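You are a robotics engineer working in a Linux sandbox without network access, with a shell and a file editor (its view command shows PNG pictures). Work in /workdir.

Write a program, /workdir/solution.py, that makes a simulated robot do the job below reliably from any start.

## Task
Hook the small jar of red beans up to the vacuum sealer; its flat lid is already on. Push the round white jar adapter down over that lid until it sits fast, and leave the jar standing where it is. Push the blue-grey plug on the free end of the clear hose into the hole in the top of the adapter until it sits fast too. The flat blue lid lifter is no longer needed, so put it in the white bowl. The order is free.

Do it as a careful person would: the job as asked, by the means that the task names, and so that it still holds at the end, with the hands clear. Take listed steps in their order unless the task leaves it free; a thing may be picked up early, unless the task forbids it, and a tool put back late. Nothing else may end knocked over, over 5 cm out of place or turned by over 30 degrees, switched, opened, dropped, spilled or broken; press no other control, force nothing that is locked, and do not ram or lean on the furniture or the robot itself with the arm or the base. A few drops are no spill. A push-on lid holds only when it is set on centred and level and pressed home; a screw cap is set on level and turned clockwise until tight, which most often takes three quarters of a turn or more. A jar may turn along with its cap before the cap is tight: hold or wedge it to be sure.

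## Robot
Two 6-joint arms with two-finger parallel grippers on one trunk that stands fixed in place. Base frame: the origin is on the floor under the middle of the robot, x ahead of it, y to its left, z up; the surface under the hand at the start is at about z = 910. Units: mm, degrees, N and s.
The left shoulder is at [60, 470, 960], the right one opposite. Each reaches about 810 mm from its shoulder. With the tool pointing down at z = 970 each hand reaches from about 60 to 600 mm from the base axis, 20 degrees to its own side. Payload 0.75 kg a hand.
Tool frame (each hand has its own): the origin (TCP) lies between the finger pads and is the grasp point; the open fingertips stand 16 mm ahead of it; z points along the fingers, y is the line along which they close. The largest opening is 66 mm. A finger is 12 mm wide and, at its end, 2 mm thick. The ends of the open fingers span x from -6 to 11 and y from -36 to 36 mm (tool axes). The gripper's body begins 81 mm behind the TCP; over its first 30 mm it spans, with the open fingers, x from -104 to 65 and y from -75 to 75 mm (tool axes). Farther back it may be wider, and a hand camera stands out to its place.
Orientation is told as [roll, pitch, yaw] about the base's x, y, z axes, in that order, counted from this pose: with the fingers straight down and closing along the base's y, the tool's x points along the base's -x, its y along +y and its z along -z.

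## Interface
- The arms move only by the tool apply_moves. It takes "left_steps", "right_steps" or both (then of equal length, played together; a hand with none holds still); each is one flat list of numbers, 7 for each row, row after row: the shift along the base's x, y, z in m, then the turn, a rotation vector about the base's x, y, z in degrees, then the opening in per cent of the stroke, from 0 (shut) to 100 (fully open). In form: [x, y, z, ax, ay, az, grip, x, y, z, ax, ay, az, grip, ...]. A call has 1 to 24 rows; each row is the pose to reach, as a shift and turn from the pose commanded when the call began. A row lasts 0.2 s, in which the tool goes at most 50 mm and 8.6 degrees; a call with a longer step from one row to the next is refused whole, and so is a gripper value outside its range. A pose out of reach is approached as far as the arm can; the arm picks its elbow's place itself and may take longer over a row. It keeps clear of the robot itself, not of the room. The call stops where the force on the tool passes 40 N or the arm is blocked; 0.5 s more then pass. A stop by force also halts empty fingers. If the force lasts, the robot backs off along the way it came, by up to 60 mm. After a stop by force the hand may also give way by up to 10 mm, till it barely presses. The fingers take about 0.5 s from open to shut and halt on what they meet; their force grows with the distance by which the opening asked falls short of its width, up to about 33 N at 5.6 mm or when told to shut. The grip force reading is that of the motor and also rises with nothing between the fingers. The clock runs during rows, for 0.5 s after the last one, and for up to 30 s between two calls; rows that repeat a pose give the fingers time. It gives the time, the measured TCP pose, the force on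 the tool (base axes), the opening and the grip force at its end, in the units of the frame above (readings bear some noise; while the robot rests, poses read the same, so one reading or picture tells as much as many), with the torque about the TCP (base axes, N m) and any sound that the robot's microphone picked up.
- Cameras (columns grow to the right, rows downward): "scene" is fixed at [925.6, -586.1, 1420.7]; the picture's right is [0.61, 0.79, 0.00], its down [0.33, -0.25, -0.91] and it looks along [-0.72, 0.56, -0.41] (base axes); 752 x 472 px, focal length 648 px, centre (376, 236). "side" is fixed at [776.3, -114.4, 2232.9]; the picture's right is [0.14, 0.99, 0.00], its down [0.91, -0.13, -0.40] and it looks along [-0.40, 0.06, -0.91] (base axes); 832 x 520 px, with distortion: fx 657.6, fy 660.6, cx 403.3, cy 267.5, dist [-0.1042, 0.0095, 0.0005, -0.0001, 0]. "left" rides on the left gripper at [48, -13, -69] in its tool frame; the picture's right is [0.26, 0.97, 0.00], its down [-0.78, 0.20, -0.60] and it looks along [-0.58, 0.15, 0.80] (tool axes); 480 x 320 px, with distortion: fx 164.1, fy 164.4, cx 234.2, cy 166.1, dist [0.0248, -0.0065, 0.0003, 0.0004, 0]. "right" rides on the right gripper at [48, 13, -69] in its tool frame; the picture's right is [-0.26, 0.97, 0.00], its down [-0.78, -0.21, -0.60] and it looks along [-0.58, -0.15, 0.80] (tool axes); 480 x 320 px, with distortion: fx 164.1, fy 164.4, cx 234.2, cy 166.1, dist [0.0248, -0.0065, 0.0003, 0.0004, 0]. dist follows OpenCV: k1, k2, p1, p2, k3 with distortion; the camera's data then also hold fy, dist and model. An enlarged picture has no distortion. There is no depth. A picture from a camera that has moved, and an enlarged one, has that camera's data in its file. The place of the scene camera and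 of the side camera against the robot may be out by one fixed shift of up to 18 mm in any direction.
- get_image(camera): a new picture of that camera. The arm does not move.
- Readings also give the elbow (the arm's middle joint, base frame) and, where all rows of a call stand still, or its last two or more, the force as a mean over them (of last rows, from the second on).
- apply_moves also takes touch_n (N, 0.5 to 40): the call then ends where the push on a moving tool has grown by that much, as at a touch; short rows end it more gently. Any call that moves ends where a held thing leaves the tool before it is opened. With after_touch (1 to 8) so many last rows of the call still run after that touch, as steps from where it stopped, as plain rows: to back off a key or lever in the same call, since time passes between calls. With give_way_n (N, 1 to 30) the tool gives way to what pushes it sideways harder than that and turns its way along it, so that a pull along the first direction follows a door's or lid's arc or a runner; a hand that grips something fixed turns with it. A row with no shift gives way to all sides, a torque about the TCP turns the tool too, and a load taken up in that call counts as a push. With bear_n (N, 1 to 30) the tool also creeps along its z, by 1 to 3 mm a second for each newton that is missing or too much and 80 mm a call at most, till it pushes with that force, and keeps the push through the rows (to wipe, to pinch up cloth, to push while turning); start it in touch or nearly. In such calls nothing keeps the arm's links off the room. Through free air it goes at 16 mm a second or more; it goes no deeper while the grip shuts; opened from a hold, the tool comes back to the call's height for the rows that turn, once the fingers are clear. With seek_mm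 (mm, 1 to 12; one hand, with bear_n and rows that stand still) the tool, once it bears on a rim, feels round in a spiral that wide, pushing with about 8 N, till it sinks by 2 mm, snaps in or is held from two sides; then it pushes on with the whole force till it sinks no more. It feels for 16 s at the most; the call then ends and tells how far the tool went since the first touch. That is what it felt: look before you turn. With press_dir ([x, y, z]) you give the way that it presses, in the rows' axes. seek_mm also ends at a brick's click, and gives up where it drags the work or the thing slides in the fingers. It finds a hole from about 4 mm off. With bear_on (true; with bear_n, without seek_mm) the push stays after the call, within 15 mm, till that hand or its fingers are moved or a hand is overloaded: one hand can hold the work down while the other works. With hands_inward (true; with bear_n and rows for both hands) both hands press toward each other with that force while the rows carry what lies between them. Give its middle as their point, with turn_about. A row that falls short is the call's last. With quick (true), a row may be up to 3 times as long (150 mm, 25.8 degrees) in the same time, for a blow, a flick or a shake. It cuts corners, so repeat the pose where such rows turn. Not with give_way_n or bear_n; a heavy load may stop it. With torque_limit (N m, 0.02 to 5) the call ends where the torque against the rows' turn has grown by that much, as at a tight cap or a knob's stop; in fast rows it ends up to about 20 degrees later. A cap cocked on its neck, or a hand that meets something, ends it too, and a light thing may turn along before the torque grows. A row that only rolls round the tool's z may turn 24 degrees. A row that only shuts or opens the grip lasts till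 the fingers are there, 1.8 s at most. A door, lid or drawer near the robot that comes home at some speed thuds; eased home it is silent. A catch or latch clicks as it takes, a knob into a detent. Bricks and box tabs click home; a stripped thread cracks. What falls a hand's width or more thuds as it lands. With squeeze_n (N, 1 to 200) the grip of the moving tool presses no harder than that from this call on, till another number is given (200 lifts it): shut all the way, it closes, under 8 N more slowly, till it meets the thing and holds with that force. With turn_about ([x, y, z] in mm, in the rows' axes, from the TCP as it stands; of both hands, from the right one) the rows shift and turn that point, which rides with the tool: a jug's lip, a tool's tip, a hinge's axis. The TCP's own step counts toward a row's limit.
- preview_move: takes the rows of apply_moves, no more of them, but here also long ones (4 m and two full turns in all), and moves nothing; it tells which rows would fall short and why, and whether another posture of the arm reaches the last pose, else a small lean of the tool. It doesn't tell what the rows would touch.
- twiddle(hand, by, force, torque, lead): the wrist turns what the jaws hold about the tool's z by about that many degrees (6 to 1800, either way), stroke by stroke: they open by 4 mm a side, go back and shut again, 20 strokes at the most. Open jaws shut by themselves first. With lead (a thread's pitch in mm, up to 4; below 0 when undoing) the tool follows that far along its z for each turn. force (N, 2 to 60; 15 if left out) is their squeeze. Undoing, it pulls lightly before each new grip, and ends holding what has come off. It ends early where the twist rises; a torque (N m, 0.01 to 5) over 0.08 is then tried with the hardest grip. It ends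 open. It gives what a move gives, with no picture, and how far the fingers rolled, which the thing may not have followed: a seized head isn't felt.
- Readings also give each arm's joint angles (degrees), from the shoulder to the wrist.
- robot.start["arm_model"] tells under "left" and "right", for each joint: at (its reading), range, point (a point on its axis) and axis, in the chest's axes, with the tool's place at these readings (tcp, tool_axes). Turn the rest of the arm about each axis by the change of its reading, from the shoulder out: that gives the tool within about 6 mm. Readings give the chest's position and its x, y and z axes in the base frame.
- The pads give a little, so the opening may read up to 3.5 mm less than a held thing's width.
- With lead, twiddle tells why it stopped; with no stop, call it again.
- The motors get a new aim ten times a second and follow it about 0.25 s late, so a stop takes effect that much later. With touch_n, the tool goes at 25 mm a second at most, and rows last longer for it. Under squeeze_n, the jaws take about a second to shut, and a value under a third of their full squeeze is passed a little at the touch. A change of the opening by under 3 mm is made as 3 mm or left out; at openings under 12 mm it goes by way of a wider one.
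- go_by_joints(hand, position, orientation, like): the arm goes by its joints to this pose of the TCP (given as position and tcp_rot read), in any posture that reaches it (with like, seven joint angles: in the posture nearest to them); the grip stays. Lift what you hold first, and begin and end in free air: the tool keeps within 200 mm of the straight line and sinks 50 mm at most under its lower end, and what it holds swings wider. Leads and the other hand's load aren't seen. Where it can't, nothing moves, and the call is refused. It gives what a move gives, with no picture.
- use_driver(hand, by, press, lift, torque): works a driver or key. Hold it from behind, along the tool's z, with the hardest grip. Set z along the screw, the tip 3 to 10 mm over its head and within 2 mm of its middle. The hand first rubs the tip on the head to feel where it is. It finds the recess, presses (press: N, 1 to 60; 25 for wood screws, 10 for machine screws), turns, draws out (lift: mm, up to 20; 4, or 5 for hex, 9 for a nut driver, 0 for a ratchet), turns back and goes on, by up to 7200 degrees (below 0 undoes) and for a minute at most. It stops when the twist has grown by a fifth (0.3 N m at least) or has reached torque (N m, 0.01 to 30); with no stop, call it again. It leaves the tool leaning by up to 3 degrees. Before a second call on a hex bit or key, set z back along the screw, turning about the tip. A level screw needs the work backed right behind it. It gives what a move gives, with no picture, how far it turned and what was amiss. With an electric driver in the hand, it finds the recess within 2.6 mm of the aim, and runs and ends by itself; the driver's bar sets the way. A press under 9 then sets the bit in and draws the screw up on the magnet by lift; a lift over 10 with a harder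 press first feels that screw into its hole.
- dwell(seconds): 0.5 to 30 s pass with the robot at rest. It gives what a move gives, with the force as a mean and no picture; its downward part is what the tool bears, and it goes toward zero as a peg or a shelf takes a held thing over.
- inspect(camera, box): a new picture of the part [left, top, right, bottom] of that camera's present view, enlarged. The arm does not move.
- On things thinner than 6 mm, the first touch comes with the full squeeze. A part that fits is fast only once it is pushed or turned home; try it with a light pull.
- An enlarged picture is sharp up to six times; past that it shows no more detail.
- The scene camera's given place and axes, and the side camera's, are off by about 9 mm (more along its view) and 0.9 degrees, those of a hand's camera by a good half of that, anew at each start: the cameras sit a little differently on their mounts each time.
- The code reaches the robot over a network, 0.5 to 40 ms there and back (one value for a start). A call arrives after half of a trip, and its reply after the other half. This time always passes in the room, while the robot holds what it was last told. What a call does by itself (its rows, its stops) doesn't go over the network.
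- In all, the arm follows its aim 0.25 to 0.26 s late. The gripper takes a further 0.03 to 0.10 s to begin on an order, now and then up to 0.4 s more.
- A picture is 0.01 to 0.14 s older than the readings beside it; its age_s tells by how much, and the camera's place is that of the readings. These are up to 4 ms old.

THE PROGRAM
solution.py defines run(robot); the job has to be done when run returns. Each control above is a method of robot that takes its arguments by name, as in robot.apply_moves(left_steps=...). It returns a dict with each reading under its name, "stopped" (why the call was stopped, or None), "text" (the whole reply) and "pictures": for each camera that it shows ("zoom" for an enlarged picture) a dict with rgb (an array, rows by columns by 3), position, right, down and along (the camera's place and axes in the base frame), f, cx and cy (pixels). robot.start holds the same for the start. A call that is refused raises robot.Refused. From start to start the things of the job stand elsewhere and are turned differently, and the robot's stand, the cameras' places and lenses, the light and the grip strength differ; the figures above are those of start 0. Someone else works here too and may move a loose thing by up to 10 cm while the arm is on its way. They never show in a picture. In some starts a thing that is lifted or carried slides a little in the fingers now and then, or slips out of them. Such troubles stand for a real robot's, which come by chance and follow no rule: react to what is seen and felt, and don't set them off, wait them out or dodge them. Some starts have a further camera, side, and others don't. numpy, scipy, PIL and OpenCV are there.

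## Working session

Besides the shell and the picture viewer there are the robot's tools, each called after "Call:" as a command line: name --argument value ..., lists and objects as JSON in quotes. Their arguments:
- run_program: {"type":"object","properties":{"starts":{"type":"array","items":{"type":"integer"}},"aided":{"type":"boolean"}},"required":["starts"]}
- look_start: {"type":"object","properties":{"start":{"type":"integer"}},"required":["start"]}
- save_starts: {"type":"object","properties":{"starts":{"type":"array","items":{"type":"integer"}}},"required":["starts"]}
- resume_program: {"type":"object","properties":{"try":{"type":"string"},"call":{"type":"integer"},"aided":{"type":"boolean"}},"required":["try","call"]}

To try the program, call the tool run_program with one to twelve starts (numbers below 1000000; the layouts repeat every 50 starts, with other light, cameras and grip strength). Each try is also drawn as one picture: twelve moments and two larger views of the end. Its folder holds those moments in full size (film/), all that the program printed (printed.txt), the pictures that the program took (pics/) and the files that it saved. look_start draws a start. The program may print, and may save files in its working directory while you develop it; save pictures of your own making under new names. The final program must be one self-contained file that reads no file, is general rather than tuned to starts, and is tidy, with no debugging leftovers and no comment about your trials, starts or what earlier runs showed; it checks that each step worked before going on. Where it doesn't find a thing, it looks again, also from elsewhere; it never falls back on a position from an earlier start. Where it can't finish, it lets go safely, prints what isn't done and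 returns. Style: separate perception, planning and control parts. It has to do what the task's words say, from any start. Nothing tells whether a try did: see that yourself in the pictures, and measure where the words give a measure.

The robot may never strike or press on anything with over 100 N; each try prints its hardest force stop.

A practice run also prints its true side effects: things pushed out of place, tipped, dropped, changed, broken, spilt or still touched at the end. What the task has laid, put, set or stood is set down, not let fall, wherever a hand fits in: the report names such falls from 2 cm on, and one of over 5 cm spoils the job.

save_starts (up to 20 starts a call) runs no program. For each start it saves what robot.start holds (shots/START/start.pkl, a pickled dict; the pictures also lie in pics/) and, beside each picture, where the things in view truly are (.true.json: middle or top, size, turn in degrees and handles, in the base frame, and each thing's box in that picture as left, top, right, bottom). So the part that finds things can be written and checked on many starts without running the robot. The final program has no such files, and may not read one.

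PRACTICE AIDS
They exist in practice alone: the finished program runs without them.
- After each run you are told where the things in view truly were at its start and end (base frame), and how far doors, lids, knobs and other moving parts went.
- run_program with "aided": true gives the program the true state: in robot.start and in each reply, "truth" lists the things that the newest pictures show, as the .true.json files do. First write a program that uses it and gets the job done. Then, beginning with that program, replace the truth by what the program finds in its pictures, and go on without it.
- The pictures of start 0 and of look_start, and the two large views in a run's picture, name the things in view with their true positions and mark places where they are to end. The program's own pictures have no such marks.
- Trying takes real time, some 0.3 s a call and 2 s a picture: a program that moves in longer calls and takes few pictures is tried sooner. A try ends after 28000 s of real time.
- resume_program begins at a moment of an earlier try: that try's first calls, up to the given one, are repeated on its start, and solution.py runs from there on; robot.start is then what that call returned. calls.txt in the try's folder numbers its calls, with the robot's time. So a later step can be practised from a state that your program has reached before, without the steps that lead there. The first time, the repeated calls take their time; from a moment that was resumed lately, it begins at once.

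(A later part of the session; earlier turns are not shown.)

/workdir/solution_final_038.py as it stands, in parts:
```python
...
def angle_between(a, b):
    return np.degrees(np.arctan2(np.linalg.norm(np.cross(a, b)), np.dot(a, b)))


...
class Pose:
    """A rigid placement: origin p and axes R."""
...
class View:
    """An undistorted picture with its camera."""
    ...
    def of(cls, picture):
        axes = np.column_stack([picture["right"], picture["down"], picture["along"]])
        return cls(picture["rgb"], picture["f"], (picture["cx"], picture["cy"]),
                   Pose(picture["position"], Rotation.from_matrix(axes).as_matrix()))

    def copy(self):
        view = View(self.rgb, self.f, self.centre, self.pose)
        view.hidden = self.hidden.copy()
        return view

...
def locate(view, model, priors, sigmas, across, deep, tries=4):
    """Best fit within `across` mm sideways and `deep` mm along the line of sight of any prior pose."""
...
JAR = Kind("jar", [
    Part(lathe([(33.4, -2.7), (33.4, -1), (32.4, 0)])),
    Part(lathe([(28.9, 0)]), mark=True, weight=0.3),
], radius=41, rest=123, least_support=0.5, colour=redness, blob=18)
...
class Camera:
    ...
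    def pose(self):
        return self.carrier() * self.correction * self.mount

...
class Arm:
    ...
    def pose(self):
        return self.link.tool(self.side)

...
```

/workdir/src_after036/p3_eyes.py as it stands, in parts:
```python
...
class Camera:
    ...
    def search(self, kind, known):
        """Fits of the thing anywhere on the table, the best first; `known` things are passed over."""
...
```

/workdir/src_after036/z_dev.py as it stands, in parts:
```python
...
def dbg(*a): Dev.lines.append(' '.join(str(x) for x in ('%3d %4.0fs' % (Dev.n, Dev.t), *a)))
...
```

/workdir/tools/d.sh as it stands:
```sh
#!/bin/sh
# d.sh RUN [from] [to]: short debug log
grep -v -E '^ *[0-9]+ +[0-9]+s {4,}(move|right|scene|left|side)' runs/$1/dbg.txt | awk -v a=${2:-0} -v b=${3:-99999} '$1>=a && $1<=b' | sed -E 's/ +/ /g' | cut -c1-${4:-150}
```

Call:
run_program --starts '[318,237]' --aided true

```text
start 318: the program ran to its end; ended at 328 s after 210 calls; force stops 0; side effects: none; picture: runs/039_start318/film.png
truly, at the start (base frame, mm): sealed bean jar middle [311.0, 128.0, 971.0], turned 65.0 degrees; jar sealer adapter middle [469.0, -2.0, 936.0], turned -136.0 degrees; lid lifter middle [279.0, -135.0, 919.0], turned 12.0 degrees; used dish top [397.0, -315.0, 918.0], turned 7.0 degrees; sealed bean jar lid middle [311.0, 128.0, 1032.0], turned -5.0 degrees; grey hose plug middle [442.0, 239.0, 916.0], turned -78.0 degrees; used dish middle [397.0, -315.0, 944.0], turned 7.0 degrees; clear hose middle [609.0, 190.0, 956.0]
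truly, at the end (base frame, mm): sealed bean jar middle [311.0, 127.0, 971.0], turned 65.0 degrees; jar sealer adapter middle [311.0, 127.0, 1044.0], turned -135.0 degrees; lid lifter middle [398.0, -312.0, 957.0], turned 12.0 degrees; used dish top [399.0, -314.0, 918.0], turned 8.0 degrees; used dish middle [399.0, -314.0, 944.0], turned 8.0 degrees; spare jar lid middle [545.0, -485.0, 912.0], turned -50.0 degrees; grey hose plug middle [312.0, 127.0, 1077.0], turned 62.0 degrees; sealed bean jar lid middle [311.0, 127.0, 1032.0], turned -4.0 degrees; kitchen scale tare button middle [464.0, 725.0, 929.0], slid to -0.0 (shut 0.0, open 2.0); clear hose middle [525.0, 160.0, 1069.0]; empty pint jar middle [590.0, -700.0, 971.0], turned -80.0 degrees; dehydrator timer dial middle [661.0, 675.0, 1020.0], turned to 0.0 degrees (shut 0.0, open 270.0)
truly, parts that move: kitchen scale tare button slides from 0 (shut) to 2 (open) mm: -0 at the start, -0 to -0 on the way, -0 at the end; dehydrator timer dial turns from 0 (shut) to 270 (open) degrees: 0 at the start, 0 to 0 on the way, 0 at the end; top right unit drawer slides from 0 (shut) to 475 (open) mm: 0 at the start, 0 to 0 on the way, 0 at the end; sealer lock lever turns from 0 (shut) to 75 (open) degrees: 0 at the start, 0 to 0 on the way, 0 at the end; sealer lid turns from 0 (shut) to 100 (open) degrees: -0 at the start, -0 to -0 on the way, -0 at the end; vacuum button slides from 0 (shut) to 2 (open) mm: -0 at the start, -0 to -0 on the way, -0 at the end; seal button slides from 0 (shut) to 2 (open) mm: -0 at the start, -0 to -0 on the way, -0 at the end; stop button slides from 0 (shut) to 2 (open) mm: -0 at the start, -0 to -0 on the way, -0 at the end
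210  328s END cpu 58

start 237: the program ran to its end; ended at 288 s after 194 calls; force stops 0; side effects: none; picture: runs/039_start237/film.png
truly, at the start (base frame, mm): sealed bean jar middle [401.0, 199.0, 971.0], turned -76.0 degrees; jar sealer adapter middle [417.0, 82.0, 936.0], turned 97.0 degrees; lid lifter middle [295.0, 121.0, 919.0], turned -92.0 degrees; used dish top [413.0, -224.0, 918.0], turned -111.0 degrees; sealed bean jar lid middle [401.0, 199.0, 1032.0], turned -146.0 degrees; grey hose plug middle [442.0, 339.0, 916.0], turned -78.0 degrees; used dish middle [413.0, -224.0, 944.0], turned -111.0 degrees; spare jar lid middle [545.0, -385.0, 912.0], turned -50.0 degrees; clear hose middle [609.0, 290.0, 956.0]; empty pint jar middle [590.0, -600.0, 971.0], turned -80.0 degrees; bent used jar lid middle [525.0, -678.0, 914.0], turned 110.0 degrees; top right unit drawer middle [457.0, -455.0, 781.0], slid to 0.0 (shut 0.0, open 475.0)
truly, at the end (base frame, mm): sealed bean jar middle [402.0, 198.0, 971.0], turned -76.0 degrees; jar sealer adapter middle [402.0, 198.0, 1044.0], turned 68.0 degrees; lid lifter middle [411.0, -222.0, 957.0], turned -92.0 degrees; used dish top [414.0, -223.0, 918.0], turned -111.0 degrees; grey hose plug middle [402.0, 199.0, 1077.0], turned 82.0 degrees; sealed bean jar lid middle [402.0, 198.0, 1032.0], turned -144.0 degrees; used dish middle [414.0, -223.0, 944.0], turned -111.0 degrees; spare jar lid middle [545.0, -385.0, 912.0], turned -50.0 degrees; clear hose middle [578.0, 250.0, 1064.0]; empty pint jar middle [590.0, -600.0, 971.0], turned -80.0 degrees; bent used jar lid middle [525.0, -678.0, 914.0], turned 110.0 degrees; top right unit drawer middle [457.0, -455.0,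 781.0], slid to 0.0 (shut 0.0, open 475.0); screw band middle [685.0, 472.0, 919.0], turned -90.0 degrees
truly, parts that move: top right unit drawer slides from 0 (shut) to 475 (open) mm: 0 at the start, 0 to 0 on the way, 0 at the end; sealer lock lever turns from 0 (shut) to 75 (open) degrees: 0 at the start, 0 to 0 on the way, -0 at the end; sealer lid turns from 0 (shut) to 100 (open) degrees: -0 at the start, -0 to -0 on the way, -0 at the end; vacuum button slides from 0 (shut) to 2 (open) mm: -0 at the start, -0 to -0 on the way, -0 at the end; stop button slides from 0 (shut) to 2 (open) mm: -0 at the start, -0 to -0 on the way, -0 at the end; seal button slides from 0 (shut) to 2 (open) mm: -0 at the start, -0 to -0 on the way, -0 at the end; right middle cupboard door turns from 0 (shut) to 108 (open) degrees: 0 at the start, 0 to 0 on the way, 0 at the end
194  288s END cpu 56
```

```bash
cd /workdir && ls runs/038_start318/pics | grep png | tr '\n' ' ' | cut -c1-3500; echo; ls runs/038_start318/film; tools/d.sh 039_start318 0 110 170 | head -70
```

```text
000_left.png 000_right.png 000_scene.png 000_side.png 001_zoom.png 002_zoom.png 006_zoom.png 007_zoom.png 009_zoom.png 010_zoom.png 011_zoom.png 012_zoom.png 013_zoom.png 014_zoom.png 015_zoom.png 017_zoom.png 018_zoom.png 021_zoom.png 022_zoom.png 028_zoom.png 029_zoom.png 032_zoom.png 034_zoom.png 035_zoom.png 038_zoom.png 039_zoom.png 041_zoom.png 044_zoom.png 045_zoom.png 049_zoom.png 050_zoom.png 055_zoom.png 056_zoom.png 063_zoom.png 067_zoom.png 069_zoom.png 080_zoom.png 082_zoom.png 083_zoom.png 092_zoom.png 093_zoom.png 099_zoom.png 104_zoom.png 108_zoom.png 111_zoom.png 118_zoom.png 127_zoom.png 135_zoom.png 138_zoom.png 141_zoom.png 147_zoom.png 151_zoom.png 152_zoom.png 154_zoom.png 158_zoom.png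 159_zoom.png 165_zoom.png 175_zoom.png 176_zoom.png 177_zoom.png 178_zoom.png 179_zoom.png 180_zoom.png 182_zoom.png 183_zoom.png 187_zoom.png 188_zoom.png 190_zoom.png 191_zoom.png 196_zoom.png 198_zoom.png 200_zoom.png 207_zoom.png 210_zoom.png 211_zoom.png 214_zoom.png 215_zoom.png 218_zoom.png 219_zoom.png 223_zoom.png 224_zoom.png 228_zoom.png 229_zoom.png 234_zoom.png 235_zoom.png 239_zoom.png 240_zoom.png 250_zoom.png 251_zoom.png 258_zoom.png 261_zoom.png 278_zoom.png 280_zoom.png 283_zoom.png 293_zoom.png 296_zoom.png 297_zoom.png 298_zoom.png 300_zoom.png 301_zoom.png 302_zoom.png 306_zoom.png 307_zoom.png 308_zoom.png 313_zoom.png 314_zoom.png 315_zoom.png 321_zoom.png 322_zoom.png 323_zoom.png 333_zoom.png 

00_0s.png
01_29s.png
02_54s.png
03_75s.png
04_104s.png
05_131s.png
06_165s.png
07_213s.png
08_269s.png
09_316s.png
10_394s.png
11_482s.png
 1 0s mount left [-0.9 3.2 1.4] sup 0.94
 2 0s mount right [10.9 -3.4 5.8] sup 0.93
 3 5s travel miss 5 mm 1 deg
 4 10s travel miss 4 mm 1 deg
 6 10s glimpse bowl [ 413.6 -301.2 944. ] err [16.6 13.8 0. ] tilt 1.3 
 8 10s glimpse adapter [488.4 9. 936. ] err [19.4 11. 0. ] tilt 2.1 
 10 10s glimpse jar [ 355.4 89.6 1033. ] err [ 44.4 -38.4 0. ] tilt 0.8 
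 12 10s glimpse lid lifter [ 293.8 -115.6 919.6] err [14.8 19.4 0.6] head 11 pitch 1 roll -0 
 15 10s glimpse plug [463.5 247.6 916.3] err [21.5 8.6 0.3] head -81 pitch 1 roll 1 
 16 28s travel miss 3 mm 1 deg
 18 28s slant right [ 3.7 -3.9 0. ]
 18 28s check right bowl [ 400. -312.2 940.8] err [ 3. 2.8 -3.2] tilt 0.0 sup 0.81 seen 1.00
 19 32s travel miss 2 mm 1 deg
 21 39s travel miss 14 mm 1 deg
 23 39s slant left [ 1.2 -1. 0. ]
 23 39s check left adapter [467.8 -2.8 936.8] err [-1.2 -0.8 0.8] tilt 0.0 sup 0.85 seen 1.00
 24 43s travel miss 2 mm 0 deg
 26 46s travel miss 5 mm 0 deg
 28 46s FIND jar
 29 51s travel miss 14 mm 1 deg
 32 56s travel miss 10 mm 1 deg
 34 58s travel miss 4 mm 0 deg
 37 64s travel miss 12 mm 1 deg
 41 69s travel miss 7 mm 1 deg
 42 69s slant left [-0.4 -1.8 0. ]
 42 69s check left jar [ 308.5 122.9 1029.7] err [-2.5 -5.1 -3.3] tilt 1.8 sup 0.77 seen 1.00
 43 75s travel miss 3 mm 0 deg
 44 79s travel miss 6 mm 0 deg
 46 79s check right lid lifter [ 282. -135.1 913.6] err [ 3. -0.1 -5.4] head 17 pitch 2 roll -0 sup 0.96 seen 1.00
 47 88s travel miss 2 mm 0 deg
 48 92s travel miss 9 mm 1 deg
 50 92s check left plug [441.3 229.5 917.4] err [-0.7 -9.5 1.4] head -82 pitch 2 roll 7 sup 0.98 seen 1.00
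 51 99s travel miss 4 mm 0 deg
 51 99s take lid lifter right final True cost 0.9 [56. 25. 88. 0. 67. 39.]
 53 105s travel miss 4 mm 1 deg
 54 105s standoff 110 lid lifter [ 279.6 -136.1 918.7] err [ 0.6 -1.1 -0.3] head 18 pitch -1 roll 3 sup 0.97 seen 1.00
 58 109s standoff 45 lid lifter [ 281.7 -138.9 918.1] err [ 2.7 -3.9 -0.9] head 18 pitch -1 roll 3 sup 0.94 seen 1.00
 60 111s standoff 16 lid lifter [ 282.5 -140.2 918.5] err [ 3.5 -5.2 -0.5] head 19 pitch -1 roll 4 sup 0.94 seen 1.00
 64 116s bear 2 [ 288.3 -136.7 927.5] [-0.7, -0.1, 8.5] snaps 0 None ja[311 128 971] t0 ad[469 -2 936] t0 pl[442 239 916] t90 li[ 279 -135 919] t0 bo[ 397 -315 944] t0
 64 116s miss [ 1.2 -1.3 0.6]
 65 117s width 23.0
 67 122s travel miss 3 mm 1 deg
 67 122s carried lid lifter [24. 16. 77. 1. 87. 6.]
 69 123s bowl bowl [ 396.5 -313.8 942.8] err [-0.5 1.2 -1.2] tilt 2.7 sup 0.77 seen 0.61
 71 125s bowl bowl [ 396.9 -315.5 943.1] err [-0.1 -0.5 -0.9] tilt 2.9 sup 0.74 seen 0.53
 72 125s hold lid lifter [ 6.7 0. 12. ] moved [-0.3 -0.4 0.1] turned [-3.4 0.5 -0.4] sup 0.95 seen 0.78
 77 130s lowered li[ 398 -312 957] t1 bo[ 399 -314 944] t0
 80 133s released li[ 398 -312 957] t2
 81 138s travel miss 6 mm 2 deg
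 83 139s slant right [ 2.9 -4.4 0. ]
 83 139s check right bowl [ 400.9 -310.6 941.4] err [ 1.9 3.4 -2.6] tilt 0.9 sup 0.81 seen 1.00
 84 139s blue share [-0.1, -0.03, 0.54, 0.71, 0.75]
 85 145s travel miss 5 mm 1 deg
 85 145s take adapter left final True cost 0.0 [-39. 49. 51. -40. 56. 66.]
 87 151s travel miss 11 mm 1 deg
 90 153s standoff 110 adapter [471.3 -5.1 941.8] err [ 2.3 -3.1 5.8] tilt 1.9 sup 0.82 seen 1.00
 92 155s standoff 45 adapter [470.9 -3.4 939.6] err [ 1.9 -1.4 3.6] tilt 1.9 sup 0.79 seen 0.87
 94 156s standoff 16 adapter [470.4 -2.9 938.8] err [ 1.4 -0.9 2.8] tilt 1.9 sup 0.79 seen 0.80
 95 158s miss [ 0.6 -0.9 -0.2]
 96 159s width 41.6
 98 164s travel miss 12 mm 0 deg
 98 164s carried adapter [-40. 6. 77. -34. 69. 54.]
 99 164s hold adapter [4.6 0. 3.4] moved [0.7 0. 0.6] turned [-0.3 -1.8 0.2] sup 0.89 seen 0.66
101 172s travel miss 13 mm 1 deg
103 172s GAP [ 1.2 -8.7 65.4] ax [ 0.1 -0.3] true [-0.1 -6.9 65.7] tilt 0 F [7.5, -7.1, 1.7] op 41.6
106 176s GAP [-0.6 0.9 63.4] ax [-0.3 -0.8] true [-0.9 1.4 63.7] tilt 0 F [12.0, -12.0, 7.8] op 41.6
110 180s GAP [-1.5 1.7 25.2] ax [ 0.1 -0.3] true [-2.1 2.2 25.7] tilt 1 F [-9.5, 8.6, -7.8] op 41.6
```

```bash
cd /workdir && cat > tools/sheet.py <<'EOF'
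import sys, json, cv2, numpy as np
run, names = sys.argv[1], sys.argv[2:]
ims = []
for n in names:
    im = cv2.imread(f'runs/{run}/pics/{n}_zoom.png'); im = cv2.resize(im, (420, 280))
    j = json.load(open(f'runs/{run}/pics/{n}_zoom.json'))
    cv2.putText(im, n + ' ' + str(np.round(j['position']).astype(int).tolist()), (4, 16), 0, 0.5, (0, 255, 0), 1)
    ims.append(im)
while len(ims) % 4: ims.append(np.zeros_like(ims[0]))
cv2.imwrite('view/m.png', np.vstack([np.hstack(ims[i:i + 4]) for i in range(0, len(ims), 4)]))
EOF
python tools/sheet.py 038_start318 010 011 021 022 028 029 032 034 035 038 039 041 151 152 154 158; cat runs/038_start318/pics/028_zoom.json; grep -n "inspect" runs/038_start318/calls.txt | head -30 | tr '\n' ';'
```

```text
{"position": [385.5, 96.5, 1134.8], "right": [0.5462, 0.8311, -0.1043], "down": [0.4668, -0.1987, 0.8617], "along": [0.6955, -0.5193, -0.4966], "f": 341.6, "cx": 235.4, "cy": 339.9, "age_s": 0.028}1:1 0.1 s inspect;2:2 0.4 s inspect;5:5 10.2 s inspect;6:6 11.1 s inspect;7:7 11.5 s inspect;8:8 12.5 s inspect;9:9 12.9 s inspect;10:10 12.9 s inspect;11:11 13.3 s inspect;12:12 13.4 s inspect;13:13 17.7 s inspect;14:14 17.8 s inspect;15:15 22.2 s inspect;17:17 28.7 s inspect;18:18 29.5 s inspect;22:22 40.5 s inspect;23:23 41.6 s inspect;25:25 45.3 s inspect;27:27 47.9 s inspect;28:28 48.4 s inspect;30:30 53.6 s inspect;31:31 53.7 s inspect;33:33 58.5 s inspect;35:35 61.2 s inspect;36:36 61.8 s inspect;39:39 71.4 s inspect;40:40 75.1 s inspect;43:43 85.0 s inspect;44:44 86.5 s inspect;49:49 99.8 s inspect;
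```

View /workdir/view/m.png

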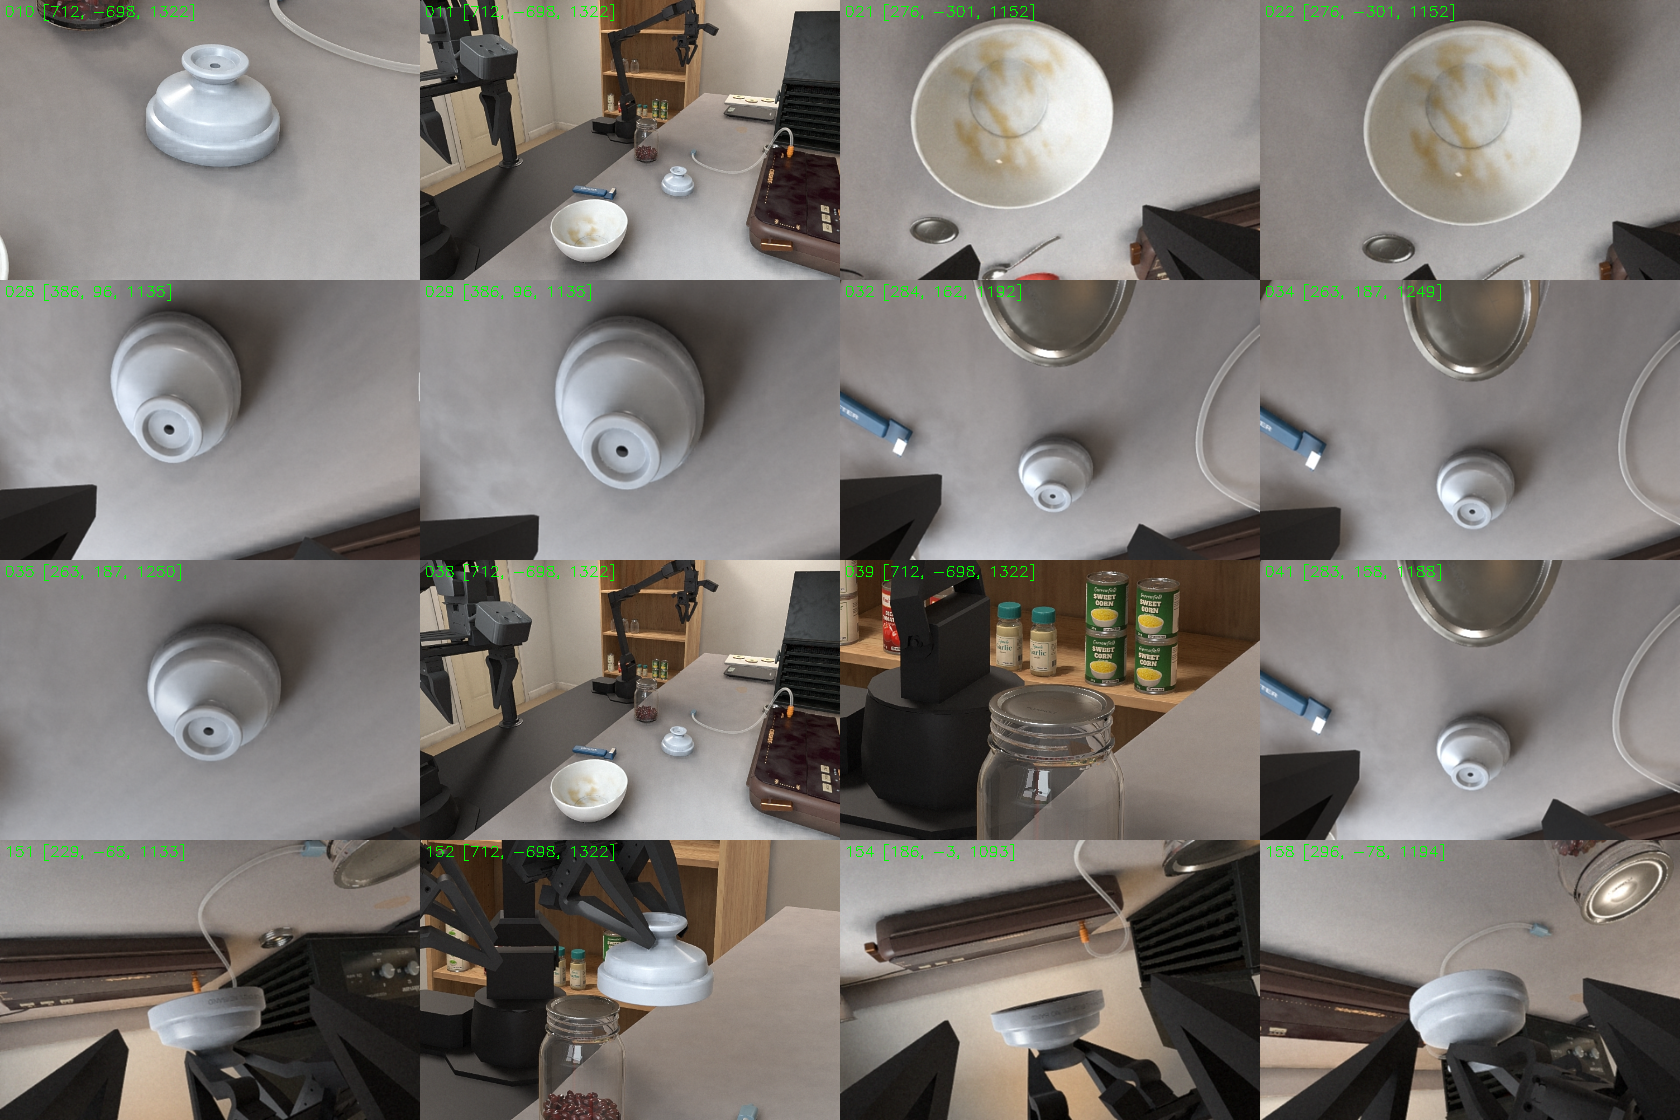

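```bash
cd /workdir && cat > tools/tg.py <<'EOF'
import glob, re, numpy as np, collections
G = collections.defaultdict(list); C = collections.defaultdict(list); F = collections.Counter(); n = 0
for f in sorted(glob.glob('runs/0[2-9]*/dbg.txt')):
    n += 1
    for l in open(f):
        m = re.search(r'(glimpse|check \w+) ([a-z ]+?) \[.*?\] err \[(.*?)\](.*)', l)
        if m:
            e = np.array(m[3].split(), float)
            (G if m[1] == 'glimpse' else C)[m[2]].append((np.hypot(*e[:2]), f.split('/')[1], l.split()[0], m[4].strip()))
        if 'FIND' in l: F[l.split('FIND')[1].strip()] += 1
print(n, F)
for T in (G, C):
    for k, v in T.items():
        a = np.array([x[0] for x in v]); print(k, len(a), np.percentile(a, [50, 80, 90, 97, 100]).round(), [(round(x[0]), x[1], x[2]) for x in sorted(v, reverse=True)[:4]])
    print()
s = np.array([float(re.search(r'sup ([\d.]+)', x[3])[1]) for x in C['jar']]); print('jar sup', np.percentile(s, [0, 3, 10, 50, 90]))
EOF
python tools/tg.py; cat src/p1_fit.py
```

```text
57 Counter({'plug': 15, 'lid lifter': 4, 'adapter': 1, 'jar': 1})
bowl 91 [18. 27. 27. 27. 28.] [(28, '022_start46', '4'), (27, '020_start7', '831'), (27, '020_start7', '728'), (27, '020_start7', '85')]
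adapter 75 [12. 21. 28. 32. 32.] [(32, '020_start7', '87'), (32, '020_start7', '42'), (32, '021_start7', '6'), (32, '021_start7', '43')]
jar 77 [18. 25. 34. 39. 59.] [(59, '039_start318', '10'), (55, '021_start33', '14'), (41, '036_start136', '13'), (34, '021_start7', '8')]
lid lifter 89 [19. 35. 41. 44. 66.] [(66, '020_start7', '440'), (52, '020_start7', '332'), (46, '020_start7', '94'), (43, '020_start7', '581')]
plug 81 [ 18.  34.  44. 388. 546.] [(546, '023_start27', '73'), (458, '023_start27', '12'), (426, '026_start68', '17'), (332, '026_start54', '18')]
jar with the adapter 13 [10. 28. 34. 34. 34.] [(34, '020_start7', '327'), (34, '020_start7', '255'), (34, '020_start7', '217'), (19, '020_start3', '140')]

bowl 167 [ 5.  6.  7. 10. 12.] [(12, '021_start28', '164'), (11, '028_start126', '23'), (11, '020_start28', '175'), (11, '024_start44', '16')]
adapter 84 [ 5.  7. 10. 13. 14.] [(14, '021_start28', '22'), (14, '020_start28', '22'), (13, '022_start41', '58'), (13, '020_start19', '19')]
jar 77 [ 6.  9. 12. 16. 20.] [(20, '020_start16', '23'), (20, '020_start16', '60'), (16, '021_start33', '28'), (15, '022_start8', '23')]
lid lifter 94 [ 7. 11. 18. 23. 29.] [(29, '020_start7', '591'), (28, '020_start7', '743'), (24, '020_start7', '642'), (23, '020_start7', '768')]
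plug 107 [  6.   8.  10.  19. 415.] [(415, '021_start30', '31'), (29, '023_start24', '46'), (21, '023_start24', '123'), (20, '028_start126', '35')]
jar with the adapter 13 [5. 5. 5. 8. 9.] [(9, '021_start30', '148'), (5, '020_start28', '172'), (5, '020_start16', '229'), (5, '036_start143', '155')]

jar sup [0.52  0.69  0.77  0.85  0.904]


# ------------------------------------------------- perception: contour fitting

class View:
    """An undistorted picture with its camera."""

    def __init__(self, rgb, f, centre, pose):
        self.rgb, self.f, self.centre, self.pose = rgb, f, np.array(centre, float), pose
        self.size = np.array(rgb.shape[1::-1])
        self.hidden = np.zeros(rgb.shape[:2], np.uint8)
        self.light = np.log(rgb.astype(np.float32) + 12)
        self._edge_maps = {}

    @classmethod
    def of(cls, picture):
        axes = np.column_stack([picture["right"], picture["down"], picture["along"]])
        return cls(picture["rgb"], picture["f"], (picture["cx"], picture["cy"]),
                   Pose(picture["position"], Rotation.from_matrix(axes).as_matrix()))

    def copy(self):
        view = View(self.rgb, self.f, self.centre, self.pose)
        view.hidden = self.hidden.copy()
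        return view

    def shrunk(self, factor):
        if factor > 0.9:
            return self
        small = cv2.resize(self.rgb, None, fx=factor, fy=factor, interpolation=cv2.INTER_AREA)
        view = View(small, self.f * factor, (self.centre + 0.5) * factor - 0.5, self.pose)
        view.hidden = cv2.resize(self.hidden, small.shape[1::-1], interpolation=cv2.INTER_NEAREST)
        return view

    def project(self, points):
        local = (np.asarray(points, float) - self.pose.p) @ self.pose.R
        return self.centre + self.f * local[..., :2] / np.maximum(local[..., 2:], 1.0)

    def depth(self, points):
        return (np.asarray(points, float) - self.pose.p) @ self.pose.axis

    def shows(self, pixels):
        """Which pixels lie in the picture and are not covered."""
        inside = np.all((pixels > 2) & (pixels < self.size - 3), axis=-1)
        at = np.clip(pixels, 0, self.size - 1).astype(int)
        return inside & (self.hidden[at[..., 1], at[..., 0]] == 0)

    def cover(self, points, margin=3):
        """Marks the convex solid with these corners as hiding what lies behind it."""
        points = points[self.depth(points) > 3]
        if len(points) > 2:
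            hull = cv2.convexHull(np.clip(self.project(points), -2e4, 2e4).astype(np.int32))
            cv2.fillConvexPoly(self.hidden, hull, 1)
            cv2.polylines(self.hidden, [hull], True, 1, 2 * margin)

    def sample(self, image, pixels):
        pixels = pixels.astype(np.float32)
        return cv2.remap(image, pixels[..., 0], pixels[..., 1], cv2.INTER_LINEAR,
                         borderMode=cv2.BORDER_REPLICATE)

    def edge_maps(self, cue, blur):
        """Edge evidence for 16 directions of the outward normal, widened to about blur pixels."""
        if (cue, blur) not in self._edge_maps:
            smooth = cv2.GaussianBlur(self.light, (0, 0), 0.6 + 0.25 * blur)
            gy, gx = np.gradient(smooth, axis=(0, 1))
            maps = []
            for k in range(16):
                c, s = np.float32(np.cos(k * np.pi / 8)), np.float32(np.sin(k * np.pi / 8))
                found = edge_evidence(c * gx + s * gy, c * gy - s * gx, cue)
                found = cv2.dilate(found, np.ones((blur | 1, blur | 1), np.uint8))
                found -= 0.8 * cv2.blur(found, (6 * blur + 7,) * 2)
                found[self.hidden > 0] = 0.08
                maps.append(np.pad(found[1:-1, 1:-1], 1, constant_values=0.08))
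            self._edge_maps[cue, blur] = np.array(maps)
        return self._edge_maps[cue, blur]


def redness(light):
    return light[..., 0] - light[..., 1] - np.abs(light[..., 1] - light[..., 2])


def blueness(light):
    return (light[..., 1] + light[..., 2]) / 2 - light[..., 0]


def edge_strength(slope, cue):
    """How well a colour slope (outward, per pixel) suits a thing with this look."""
    if cue == "dark":
        return slope.mean(-1)
    if cue in ("blue", "on blue"):
        return (3.0 if cue == "blue" else -3.0) * (slope[..., 0] - slope[..., 2]) + 0.15 * np.abs(slope.mean(-1))
    return np.sqrt(np.mean(slope ** 2, axis=-1))


def edge_evidence(across, along, cue):
    """0 to 1: a clear edge that runs in the expected direction."""
    strength = edge_strength(across, cue) - 1.5 * np.abs(edge_strength(along, cue))
    strength = np.maximum(strength - 0.002, 0)
    return strength / (strength + 0.012)


class Part:
    """A convex piece of a thing, or a mark on it. Its outline counts where keep(points, camera) holds.

    Of blue pieces only their common silhouette counts."""

    def __init__(self, corners, cue="any", keep=None, mark=False, weight=1.0):
        self.corners = np.asarray(corners, float)
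        self.cue, self.keep, self.mark, self.weight = cue, keep, mark, weight
        self.height = self.corners[:, 2].mean()


def lathe(profile, count=72):
    """Corners of the solid of revolution through these (radius, height) pairs."""
    return loft([(r, r, z) for r, z in profile], count)


def loft(sections, count=32, squareness=2.0):
    """Corners of a solid along z through these (half x, half y, z) superellipses."""
    angles = np.linspace(0, 2 * np.pi, count, endpoint=False)
    ring = np.column_stack([np.cos(angles), np.sin(angles)])
    ring /= np.linalg.norm(ring, squareness, axis=1, keepdims=True)
    return np.concatenate([np.column_stack([ring * [x, y], np.full(count, z)]) for x, y, z in sections])


def box(xs, ys, zs):
    return np.array([[x, y, z] for x in xs for y in ys for z in zs], float)


class Outline:
    """Points on the visible contours of a model (parts stacked along its z) in one view."""

    def __init__(self, view, model, pose, spacing=4.0):
        eye = pose.inverse().at(view.pose.p)
        hulls, pieces = [], []
        for part in model:
            corners = pose.at(part.corners)
            pixels = view.project(corners)
            order = cv2.convexHull(pixels.astype(np.float32), returnPoints=False)[:, 0]
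            hulls.append(pixels[order])
            if len(order) < 3 or view.depth(corners).min() < 5:
                pieces.append((np.zeros((0, 3)), np.zeros((0, 2))))
            else:
                pieces.append(self._walk(part.corners[order], pixels[order], view.depth(corners[order]), spacing))
        points, normals, cues, weights = [], [], [], []
        for part, (local, normal) in zip(model, pieces):
            pixels = view.project(pose.at(local))
            seen = np.ones(len(local), bool) if part.keep is None else part.keep(local, eye)
            for other, hull in zip(model, hulls):
                in_front = (other.height - part.height) * (eye[2] - part.height) > 0
                if (in_front and not (part.mark or other.mark)) or (part.cue == "blue" and other is not part):
                    seen &= ~self._inside(hull, pixels)
            points.append(local[seen])
            normals.append(normal[seen])
            cues += [part.cue] * seen.sum()
            weights += [part.weight] * seen.sum()
        self.points = pose.at(np.concatenate(points))
        self.normals, self.cues, self.weights = np.concatenate(normals), np.array(cues), np.array(weights)
        self.pixels = view.project(self.points)

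    @staticmethod
    def _walk(corners, pixels, depths, spacing):
        sides = np.roll(pixels, -1, 0) - pixels
        lengths = np.linalg.norm(sides, axis=1) + 1e-9
        ends = np.cumsum(lengths)
        count = int(np.clip(ends[-1] / spacing, 12, 400))
        steps = (np.arange(count) + 0.5) * ends[-1] / count
        side = np.searchsorted(ends, steps)
        share = 1 - (ends[side] - steps) / lengths[side]
        after = (side + 1) % len(corners)
        share = (share / depths[after] / (share / depths[after] + (1 - share) / depths[side]))[:, None]
        normals = sides[side, ::-1] * [1, -1] / lengths[side, None]
        return corners[side] * (1 - share) + corners[after] * share, normals

    @staticmethod
    def _inside(hull, pixels):
        sides = np.roll(hull, -1, 0) - hull
        normals = sides[:, ::-1] * [1, -1] / (np.linalg.norm(sides, axis=1)[:, None] + 1e-9)
        return np.all(pixels @ normals.T - np.sum(hull * normals, axis=1) < 1.0, axis=1)


def rate_shifts(view, model, pose, shifts, blur):
    """Edge evidence for the model at each of these shifts from its pose."""
    outline = Outline(view, model, pose)
    if len(outline.points) < 8:
        return np.zeros(len(shifts))
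    pick = np.unique(np.linspace(0, len(outline.points) - 1, 140).astype(int))
    bins = np.round(np.arctan2(outline.normals[pick, 1], outline.normals[pick, 0]) * 8 / np.pi).astype(int) % 16
    pixels = np.clip(np.round(view.project(outline.points[pick] + shifts[:, None])), 0, view.size - 1).astype(int)
    total = np.zeros(len(shifts))
    for cue in set(outline.cues[pick]):
        of = outline.cues[pick] == cue
        total += view.edge_maps(cue, blur)[bins[of], pixels[:, of, 1], pixels[:, of, 0]] @ outline.weights[pick][of]
    return total / outline.weights[pick].sum()


def edge_profiles(view, outline, reach):
    """Edge evidence and strength along each contour point's normal, every half pixel."""
    offsets = np.arange(-reach - 0.5, reach + 0.6, 0.5)
    smooth = cv2.GaussianBlur(view.light, (0, 0), 0.8)
    centres = outline.pixels[:, None] + offsets[None, :, None] * outline.normals[:, None]
    tangents = outline.normals[:, None, ::-1] * [1, -1]
    strips = [view.sample(smooth, centres + k * tangents) for k in (-1.5, 0, 1.5)]
    mean = sum(strips) / 3
    across, along = mean[:, 2:] - mean[:, :-2], (strips[2] - strips[0])[:, 1:-1] / 3
    evidence, strength = np.zeros(across.shape[:2]), np.zeros(across.shape[:2])
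    for cue in set(outline.cues):
        of = outline.cues == cue
        evidence[of] = edge_evidence(across[of], along[of], cue)
        strength[of] = edge_strength(across[of] * np.exp(mean[of, 1:-1].mean(-1, keepdims=True) / 1.5), cue)
    return offsets[1:-1], evidence * view.shows(centres[:, 1:-1]), strength


class Fit:
    """A fitted pose, the share of its outline that lies on edges and the share that is in view."""

    def __init__(self, pose, support=0.0, seen=0.0, spread=None):
        self.pose, self.support, self.seen, self.spread = pose, support, seen, spread


def refine(view, model, pose, prior, sigmas, reach=6.0):
    """Pulls the model onto the nearby edges; sigmas (mm in base axes, degrees in its own) tie it to the prior."""
    axes = block_diag(np.eye(3), prior.R)
    stiffness = axes @ np.diag(1 / np.square(sigmas)) @ axes.T
    fit = Fit(pose)
    for tolerance in np.array([0.6, 0.45, 0.3, 0.2, 0.12, 0.1]) * reach + 0.3:
        outline = Outline(view, model, pose)
        seen = view.shows(outline.pixels)
        if seen.sum() < 12:
            return Fit(pose)
        offsets, evidence, strength = edge_profiles(view, outline, int(2.5 * tolerance) + 2)
        left, middle, right = strength[:, :-2], strength[:, 1:-1], strength[:, 2:]
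        peaks = evidence[:, 1:-1] * ((middle >= left) & (middle > right)) * seen[:, None]
        places = offsets[1:-1] + 0.25 * np.clip((right - left) / np.maximum(2 * middle - left - right, 1e-9), -1, 1)
        arms = outline.points - pose.p
        nudges = [*np.eye(3), *(np.radians(np.cross(axis, arms)) for axis in np.eye(3))]
        motions = [view.project(outline.points + 0.01 * nudge) - outline.pixels for nudge in nudges]
        slopes = np.column_stack([np.sum(motion * outline.normals, 1) for motion in motions]) / 0.01
        drift = np.concatenate([pose.p - prior.p, turn_vector(pose.R @ prior.R.T)])
        step, rows = np.zeros(6), np.arange(len(arms))
        for _ in range(5):
            likeness = peaks * np.exp(-0.5 * ((places - (slopes @ step)[:, None]) / tolerance) ** 2)
            best = likeness.argmax(1)
            weights = likeness[rows, best] * outline.weights * 0.3 / tolerance ** 2
            information = slopes.T @ (slopes * weights[:, None]) + stiffness
            step = np.linalg.solve(information, slopes.T @ (weights * places[rows, best]) - stiffness @ drift)
        pose = pose.moved(step[:3], step[3:])
        support = np.minimum(likeness[rows, best] / 0.5, 1) @ outline.weights / outline.weights[seen].sum()
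        fit = Fit(pose, support, seen.mean(), np.linalg.inv(information))
    return fit


def blue_spill(view, model, pose):
    """The share of a blue thing's outline beyond which the picture goes on just as blue."""
    outline = Outline(view, model, pose)
    step = outline.normals * max(1.5 * view.f / view.depth(pose.p), 3)
    counted = (outline.cues == "blue") & view.shows(outline.pixels + step)
    probes = (outline.pixels + np.multiply.outer([-1, 1], step))[:, counted]
    if probes.shape[1] < 12:
        return 0.0
    inside, outside = view.sample(blueness(view.light), probes)
    return np.mean(outside > 0.7 * np.median(inside) + 0.3 * np.median(outside))


def locate(view, model, priors, sigmas, across, deep, tries=4):
    """Best fit within `across` mm sideways and `deep` mm along the line of sight of any prior pose."""
    corners = np.concatenate([part.corners for part in model])
    middle = corners.mean(0)
    sight = priors[0].at(middle) - view.pose.p
    if sight @ view.pose.axis < 10:
        return Fit(priors[0])
    extent = np.ptp(view.project(priors[0].at(corners)), axis=0).max()
    small = view.shrunk(110 / extent)
    shrink = small.f / view.f
    pixel = (sight @ view.pose.axis) / small.f
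    side = unit(np.cross(sight, view.pose.R[:, 1]))
    count = int(np.clip(across / (2 * pixel), 1, 24))
    blur = int(np.clip(1.4 * across / count / pixel, 3, 7))
    layers = int(np.clip(deep / norm(sight) * extent * shrink / 4 + 0.7, 0, 6))
    steps = np.arange(-count, count + 1) * across / count
    depths = np.arange(-layers, layers + 1) * deep / max(layers, 1)
    a, b, c = (g.reshape(-1, 1) for g in np.meshgrid(steps, steps, depths))
    shifts = a * side + b * np.cross(unit(sight), side) + c * unit(sight)
    rated = np.array([rate_shifts(small, model, prior, shifts, blur) for prior in priors])
    fits = []
    for _ in range(tries):
        which, index = np.unravel_index(rated.argmax(), rated.shape)
        prior = priors[which]
        fit = refine(small, model, prior.moved(shifts[index]), prior, sigmas, reach=1.0 + blur)
        if shrink < 1:
            fit = refine(view, model, fit.pose, prior, sigmas, reach=max(1.3 / shrink, 3.0))
        drift = (fit.pose.at(middle) - prior.at(middle)) / sigmas[:3]
        merit = fit.support * min(fit.seen + 0.3, 1) - blue_spill(view, model, fit.pose) - 0.04 * drift @ drift
        fits.append((merit, fit))
        near = np.hypot(a - a[index], b - b[index]) < 1.5 * blur * pixel
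        rated[which, (near & (np.abs(c - c[index]) < 1.5 * deep / max(layers, 1)))[:, 0]] = -1
    return max(fits, key=lambda entry: entry[0])[1]
```

```bash
cd /workdir && python tools/sheet.py 038_start318 041 044 045 049 050 055 056 063; python - <<'EOF'
import importlib.util, json, cv2, numpy as np
spec = importlib.util.spec_from_file_location('s', 'solution_final_038.py'); S = importlib.util.module_from_spec(spec); spec.loader.exec_module(S)
for n in ('032','034','035','041','044','045'):
    j = json.load(open(f'runs/038_start318/pics/{n}_zoom.json')); j['rgb'] = cv2.imread(f'runs/038_start318/pics/{n}_zoom.png')[..., ::-1].copy()
    v = S.View.of(j)
    for prior, d in (((355, 90, 1033), 45), ((375, 75, 1033), 30), ((385, 70, 1033), 30)):
        f = S.locate(v, S.JAR.model, [S.Pose(prior)], [d, d, 13, 4, 4, .01], d, 24, 15)
        print(n, prior, f.pose.p.round(), 'tilt %.0f sup %.2f seen %.2f' % (S.angle_between(f.pose.axis, S.UP), f.support, f.seen))
EOF
grep -h "check .* jar \[" runs/0[2-9]*/dbg.txt | awk '{print $(NF-2), $(NF-4), $0}' | sort -n | head -6 | cut -c1-140
```

```text
032 (355, 90, 1033) [ 398.   60. 1031.] tilt 7 sup 0.43 seen 1.00
032 (375, 75, 1033) [ 390.   72. 1040.] tilt 2 sup 0.43 seen 1.00
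032 (385, 70, 1033) [ 398.   61. 1031.] tilt 7 sup 0.47 seen 1.00
034 (355, 90, 1033) [ 395.   55. 1026.] tilt 4 sup 0.61 seen 1.00
034 (375, 75, 1033) [ 397.   55. 1029.] tilt 7 sup 0.56 seen 1.00
034 (385, 70, 1033) [ 396.   55. 1026.] tilt 4 sup 0.60 seen 1.00
035 (355, 90, 1033) [ 397.   54. 1024.] tilt 5 sup 0.46 seen 1.00
035 (375, 75, 1033) [ 397.   54. 1025.] tilt 4 sup 0.46 seen 1.00
035 (385, 70, 1033) [ 400.   54. 1031.] tilt 6 sup 0.46 seen 1.00
041 (355, 90, 1033) [ 391.   68. 1035.] tilt 4 sup 0.43 seen 1.00
041 (375, 75, 1033) [ 398.   59. 1029.] tilt 7 sup 0.47 seen 1.00
041 (385, 70, 1033) [ 398.   58. 1029.] tilt 6 sup 0.48 seen 1.00
044 (355, 90, 1033) [ 392.   57. 1033.] tilt 2 sup 0.58 seen 1.00
044 (375, 75, 1033) [ 396.   55. 1025.] tilt 4 sup 0.57 seen 1.00
044 (385, 70, 1033) [ 396.   55. 1025.] tilt 4 sup 0.57 seen 1.00
045 (355, 90, 1033) [ 396.   56. 1027.] tilt 4 sup 0.46 seen 1.00
045 (375, 75, 1033) [ 396.   56. 1027.] tilt 4 sup 0.45 seen 1.00
045 (385, 70, 1033) [ 396.   56. 1027.] tilt 4 sup 0.45 seen 1.00
0.52 1.8  28   46s check left jar [ 384.1  278.6 1039.8] err [-14.9   5.6   6.8] tilt 1.8 sup 0.52 seen 1.00
0.66 2.8  30   50s check left jar [ 322.9  200.5 1022.8] err [  2.9  -7.5 -10.2] tilt 2.8 sup 0.66 seen 1.00
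0.69 0.0  24   45s check left jar [ 400.5   11.9 1026.4] err [ 0.5  7.9 -6.6] tilt 0.0 sup 0.69 seen 1.00
0.69 2.4  24   36s check left jar [ 308.9  201.3 1030.2] err [-7.1  0.3 -2.8] tilt 2.4 sup 0.69 seen 1.00
0.71 0.8 104  196s check left jar [ 388.8   66.7 1030.1] err [-9.2  4.7 -2.9] tilt 0.8 sup 0.71 seen 1.00
0.73 0.0  27   71s check left jar [ 393.6   65.5 1019.9] err [ -4.4   3.5 -13.1] tilt 0.0 sup 0.73 seen 1.00
```

View /workdir/view/m.png

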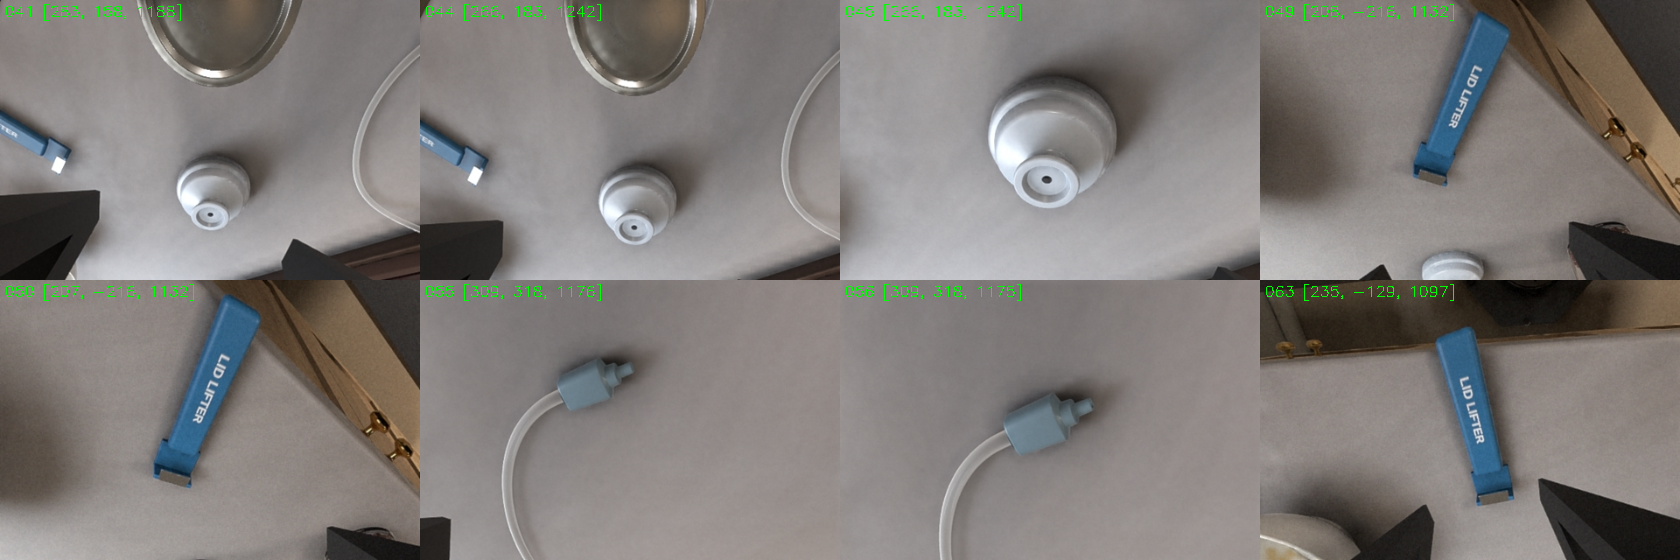

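```bash
cd /workdir; awk '$2>75 && $2<260' runs/037_start237/calls.txt | awk '{printf "%s", ($4=="inspect"?"i":"m")} END{print ""}'; awk '$2>75 && $2<260' runs/037_start237/calls.txt | sed -n '1p;$p'; python - <<'EOF'
import glob, json, numpy as np
out=[]
for f in sorted(glob.glob('runs/037_start237/pics/*_zoom.json')):
    j=json.load(open(f)); out.append(f.split('/')[-1][:3]+':'+('S' if j['position'][2]>1330 else 'R' if j['position'][1]<60 else 'L'))
print(' '.join(out))
EOF
tools/d.sh 039_start237 40 100 150 | grep -E "GAP|carried|hold|take" | head -24
```

```text
mimmiiimiimmmiimiimmmmmmmiimiimmmiimmmiimmmiimmmiimmmmmmmmiimiimmmiimmmiimmmiimmmiimmmmmmmmiimiimmmiimiimmmiimmmiimmmiimmmiimmmmmmmmiimiimmiimmmiimmmiimmmiimmmiimmmmmmmmiimiimmiimmmiimmmiimmmmmmmiimiimmiimmmiimmmmm
45 75.6 s apply_moves
258 259.8 s apply_moves
001:L 002:R 004:S 005:S 007:S 008:S 009:S 010:S 011:S 012:S 013:S 015:S 018:R 019:R 023:L 025:L 028:L 031:L 039:R 041:R 046:R 049:R 057:L 061:R 062:R 063:S 066:R 067:S 071:R 072:S 075:R 076:S 085:R 086:S 089:R 090:S 094:R 095:S 100:R 101:S 105:R 106:S 111:R 112:S 122:R 123:S 126:R 127:S 131:R 132:S 137:R 138:S 142:R 143:S 148:R 149:S 159:R 160:S 162:R 163:S 167:R 168:S 171:R 172:S 176:R 177:S 181:R 182:S 187:R 188:S 192:R 193:S 203:R 204:S 206:R 207:S 211:R 212:S 216:R 217:S 221:R 222:S 227:R 228:S 232:R 233:S 243:R 244:S 246:R 247:S 250:R 251:S 256:R 257:S 261:R 262:S 271:R 272:S 274:R 275:S 278:R 279:S 283:R 284:S 293:R 294:S 302:L 306:L 321:R 324:R 328:R 331:R 344:R 348:R 349:R 357:R 358:R 359:R 366:L 370:L 372:L 382:L 385:R 386:R 387:S 388:L 391:R 392:S 393:L 395:R 396:S 397:L 401:R 402:S 403:L 409:R 410:S 411:L 422:R
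 40 69s hold adapter [3.7 0. 3.8] moved [ 1. 0.1 -1.9] turned [ 0.6 -2.4 -0.6] sup 0.84 seen 0.57
 47 84s GAP [-0.9 -8. 74.2] ax [1.7 0.3] true [-0.8 -5.1 74.7] tilt 3 F [5.0, -7.5, -0.4] op 40.3
 49 87s GAP [-0.8 -4.6 61.9] ax [ 1. -0.4] true [-0.5 2.2 62.7] tilt 2 F [8.2, -13.8, 5.5] op 40.3
 52 92s GAP [ 0.1 1.9 61.6] ax [0.6 0.9] true [-0.3 2.6 62.7] tilt 2 F [7.4, -11.2, 3.5] op 40.3
 56 96s GAP [ 0.1 0.3 24.4] ax [-0.7 0.1] true [ 0.3 1. 24.7] tilt 1 F [0.7, -0.9, 6.6] op 40.3
 61 100s GAP [-0.4 1.2 5.5] ax [-0.8 -0. ] true [-0.6 2. 5.7] tilt 1 F [-7.3, 9.6, -5.0] op 40.3
 65 103s GAP [0.3 0.1 6.4] ax [-0.8 -0.2] true [0.4 1.1 6.7] tilt 1 F [6.1, -5.0, -2.3] op 40.3
 74 110s GAP [ 0.3 0.1 -14.3] ax [-0.7 0.4] true [ 0.3 0.8 -14.3] tilt 1 F [0.1, -1.5, 7.8] op 40.3
 95 144s take lid lifter right final True cost 2.9 [ 70. 57. 35. -5. 65. -18.]
```

```bash
cd /workdir && python tools/sheet.py 037_start237 075 076 085 086 111 112 122 123 192 193 203 204; grep -A3 -B2 "^ *6[15] .*GAP" runs/039_start237/dbg.txt | cut -c1-190
```

```text
 60  100s        right [-0.4  1.1  5.4] ax [-1.7 -1.4] sd [0.8 1.4 1.5] over [-0.8 -1.5  0.5] jar 0.76/0.15 adapter 0.76/0.55
 61  100s        scene [ 4.6 -0.3  2.9] ax [-0.4  0.6] sd [2.6 0.8 1.9] over [ 5.5 -1.6 -2.7] jar 0.90/0.31 adapter 0.41/1.00
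 61  100s    GAP [-0.4  1.2  5.5] ax [-0.8 -0. ] true [-0.6  2.   5.7] tilt 1 F [-7.3, 9.6, -5.0] op 40.3
 62  102s      move 6 [ 1.  -0.3  6.3] 0.8
 63  103s      move 6 [0.4 0.3 6.3] 0.7
 64  103s        right [0.4 0.2 6.1] ax [-1.7 -1.5] sd [0.8 1.4 1.5] over [-0. -0.  0.] jar 0.74/0.14 adapter 0.74/0.54
 65  103s        scene [ 7.4 -1.9  2.9] ax [-0.5  0.4] sd [2.6 0.8 1.9] over [ 5.  -1.4 -2.6] jar 0.85/0.37 adapter 0.41/1.00
 65  103s    GAP [0.3 0.1 6.4] ax [-0.8 -0.2] true [0.4 1.1 6.7] tilt 1 F [6.1, -5.0, -2.3] op 40.3
 66  105s      move 2 [-0.6  0.1  3.7] 1.1
 67  106s      move 0 [-0.5 -1.4 -1.1] 0.9
 68  107s      move -2 [ 0.3 -0.7 -2.5] 1.0
```

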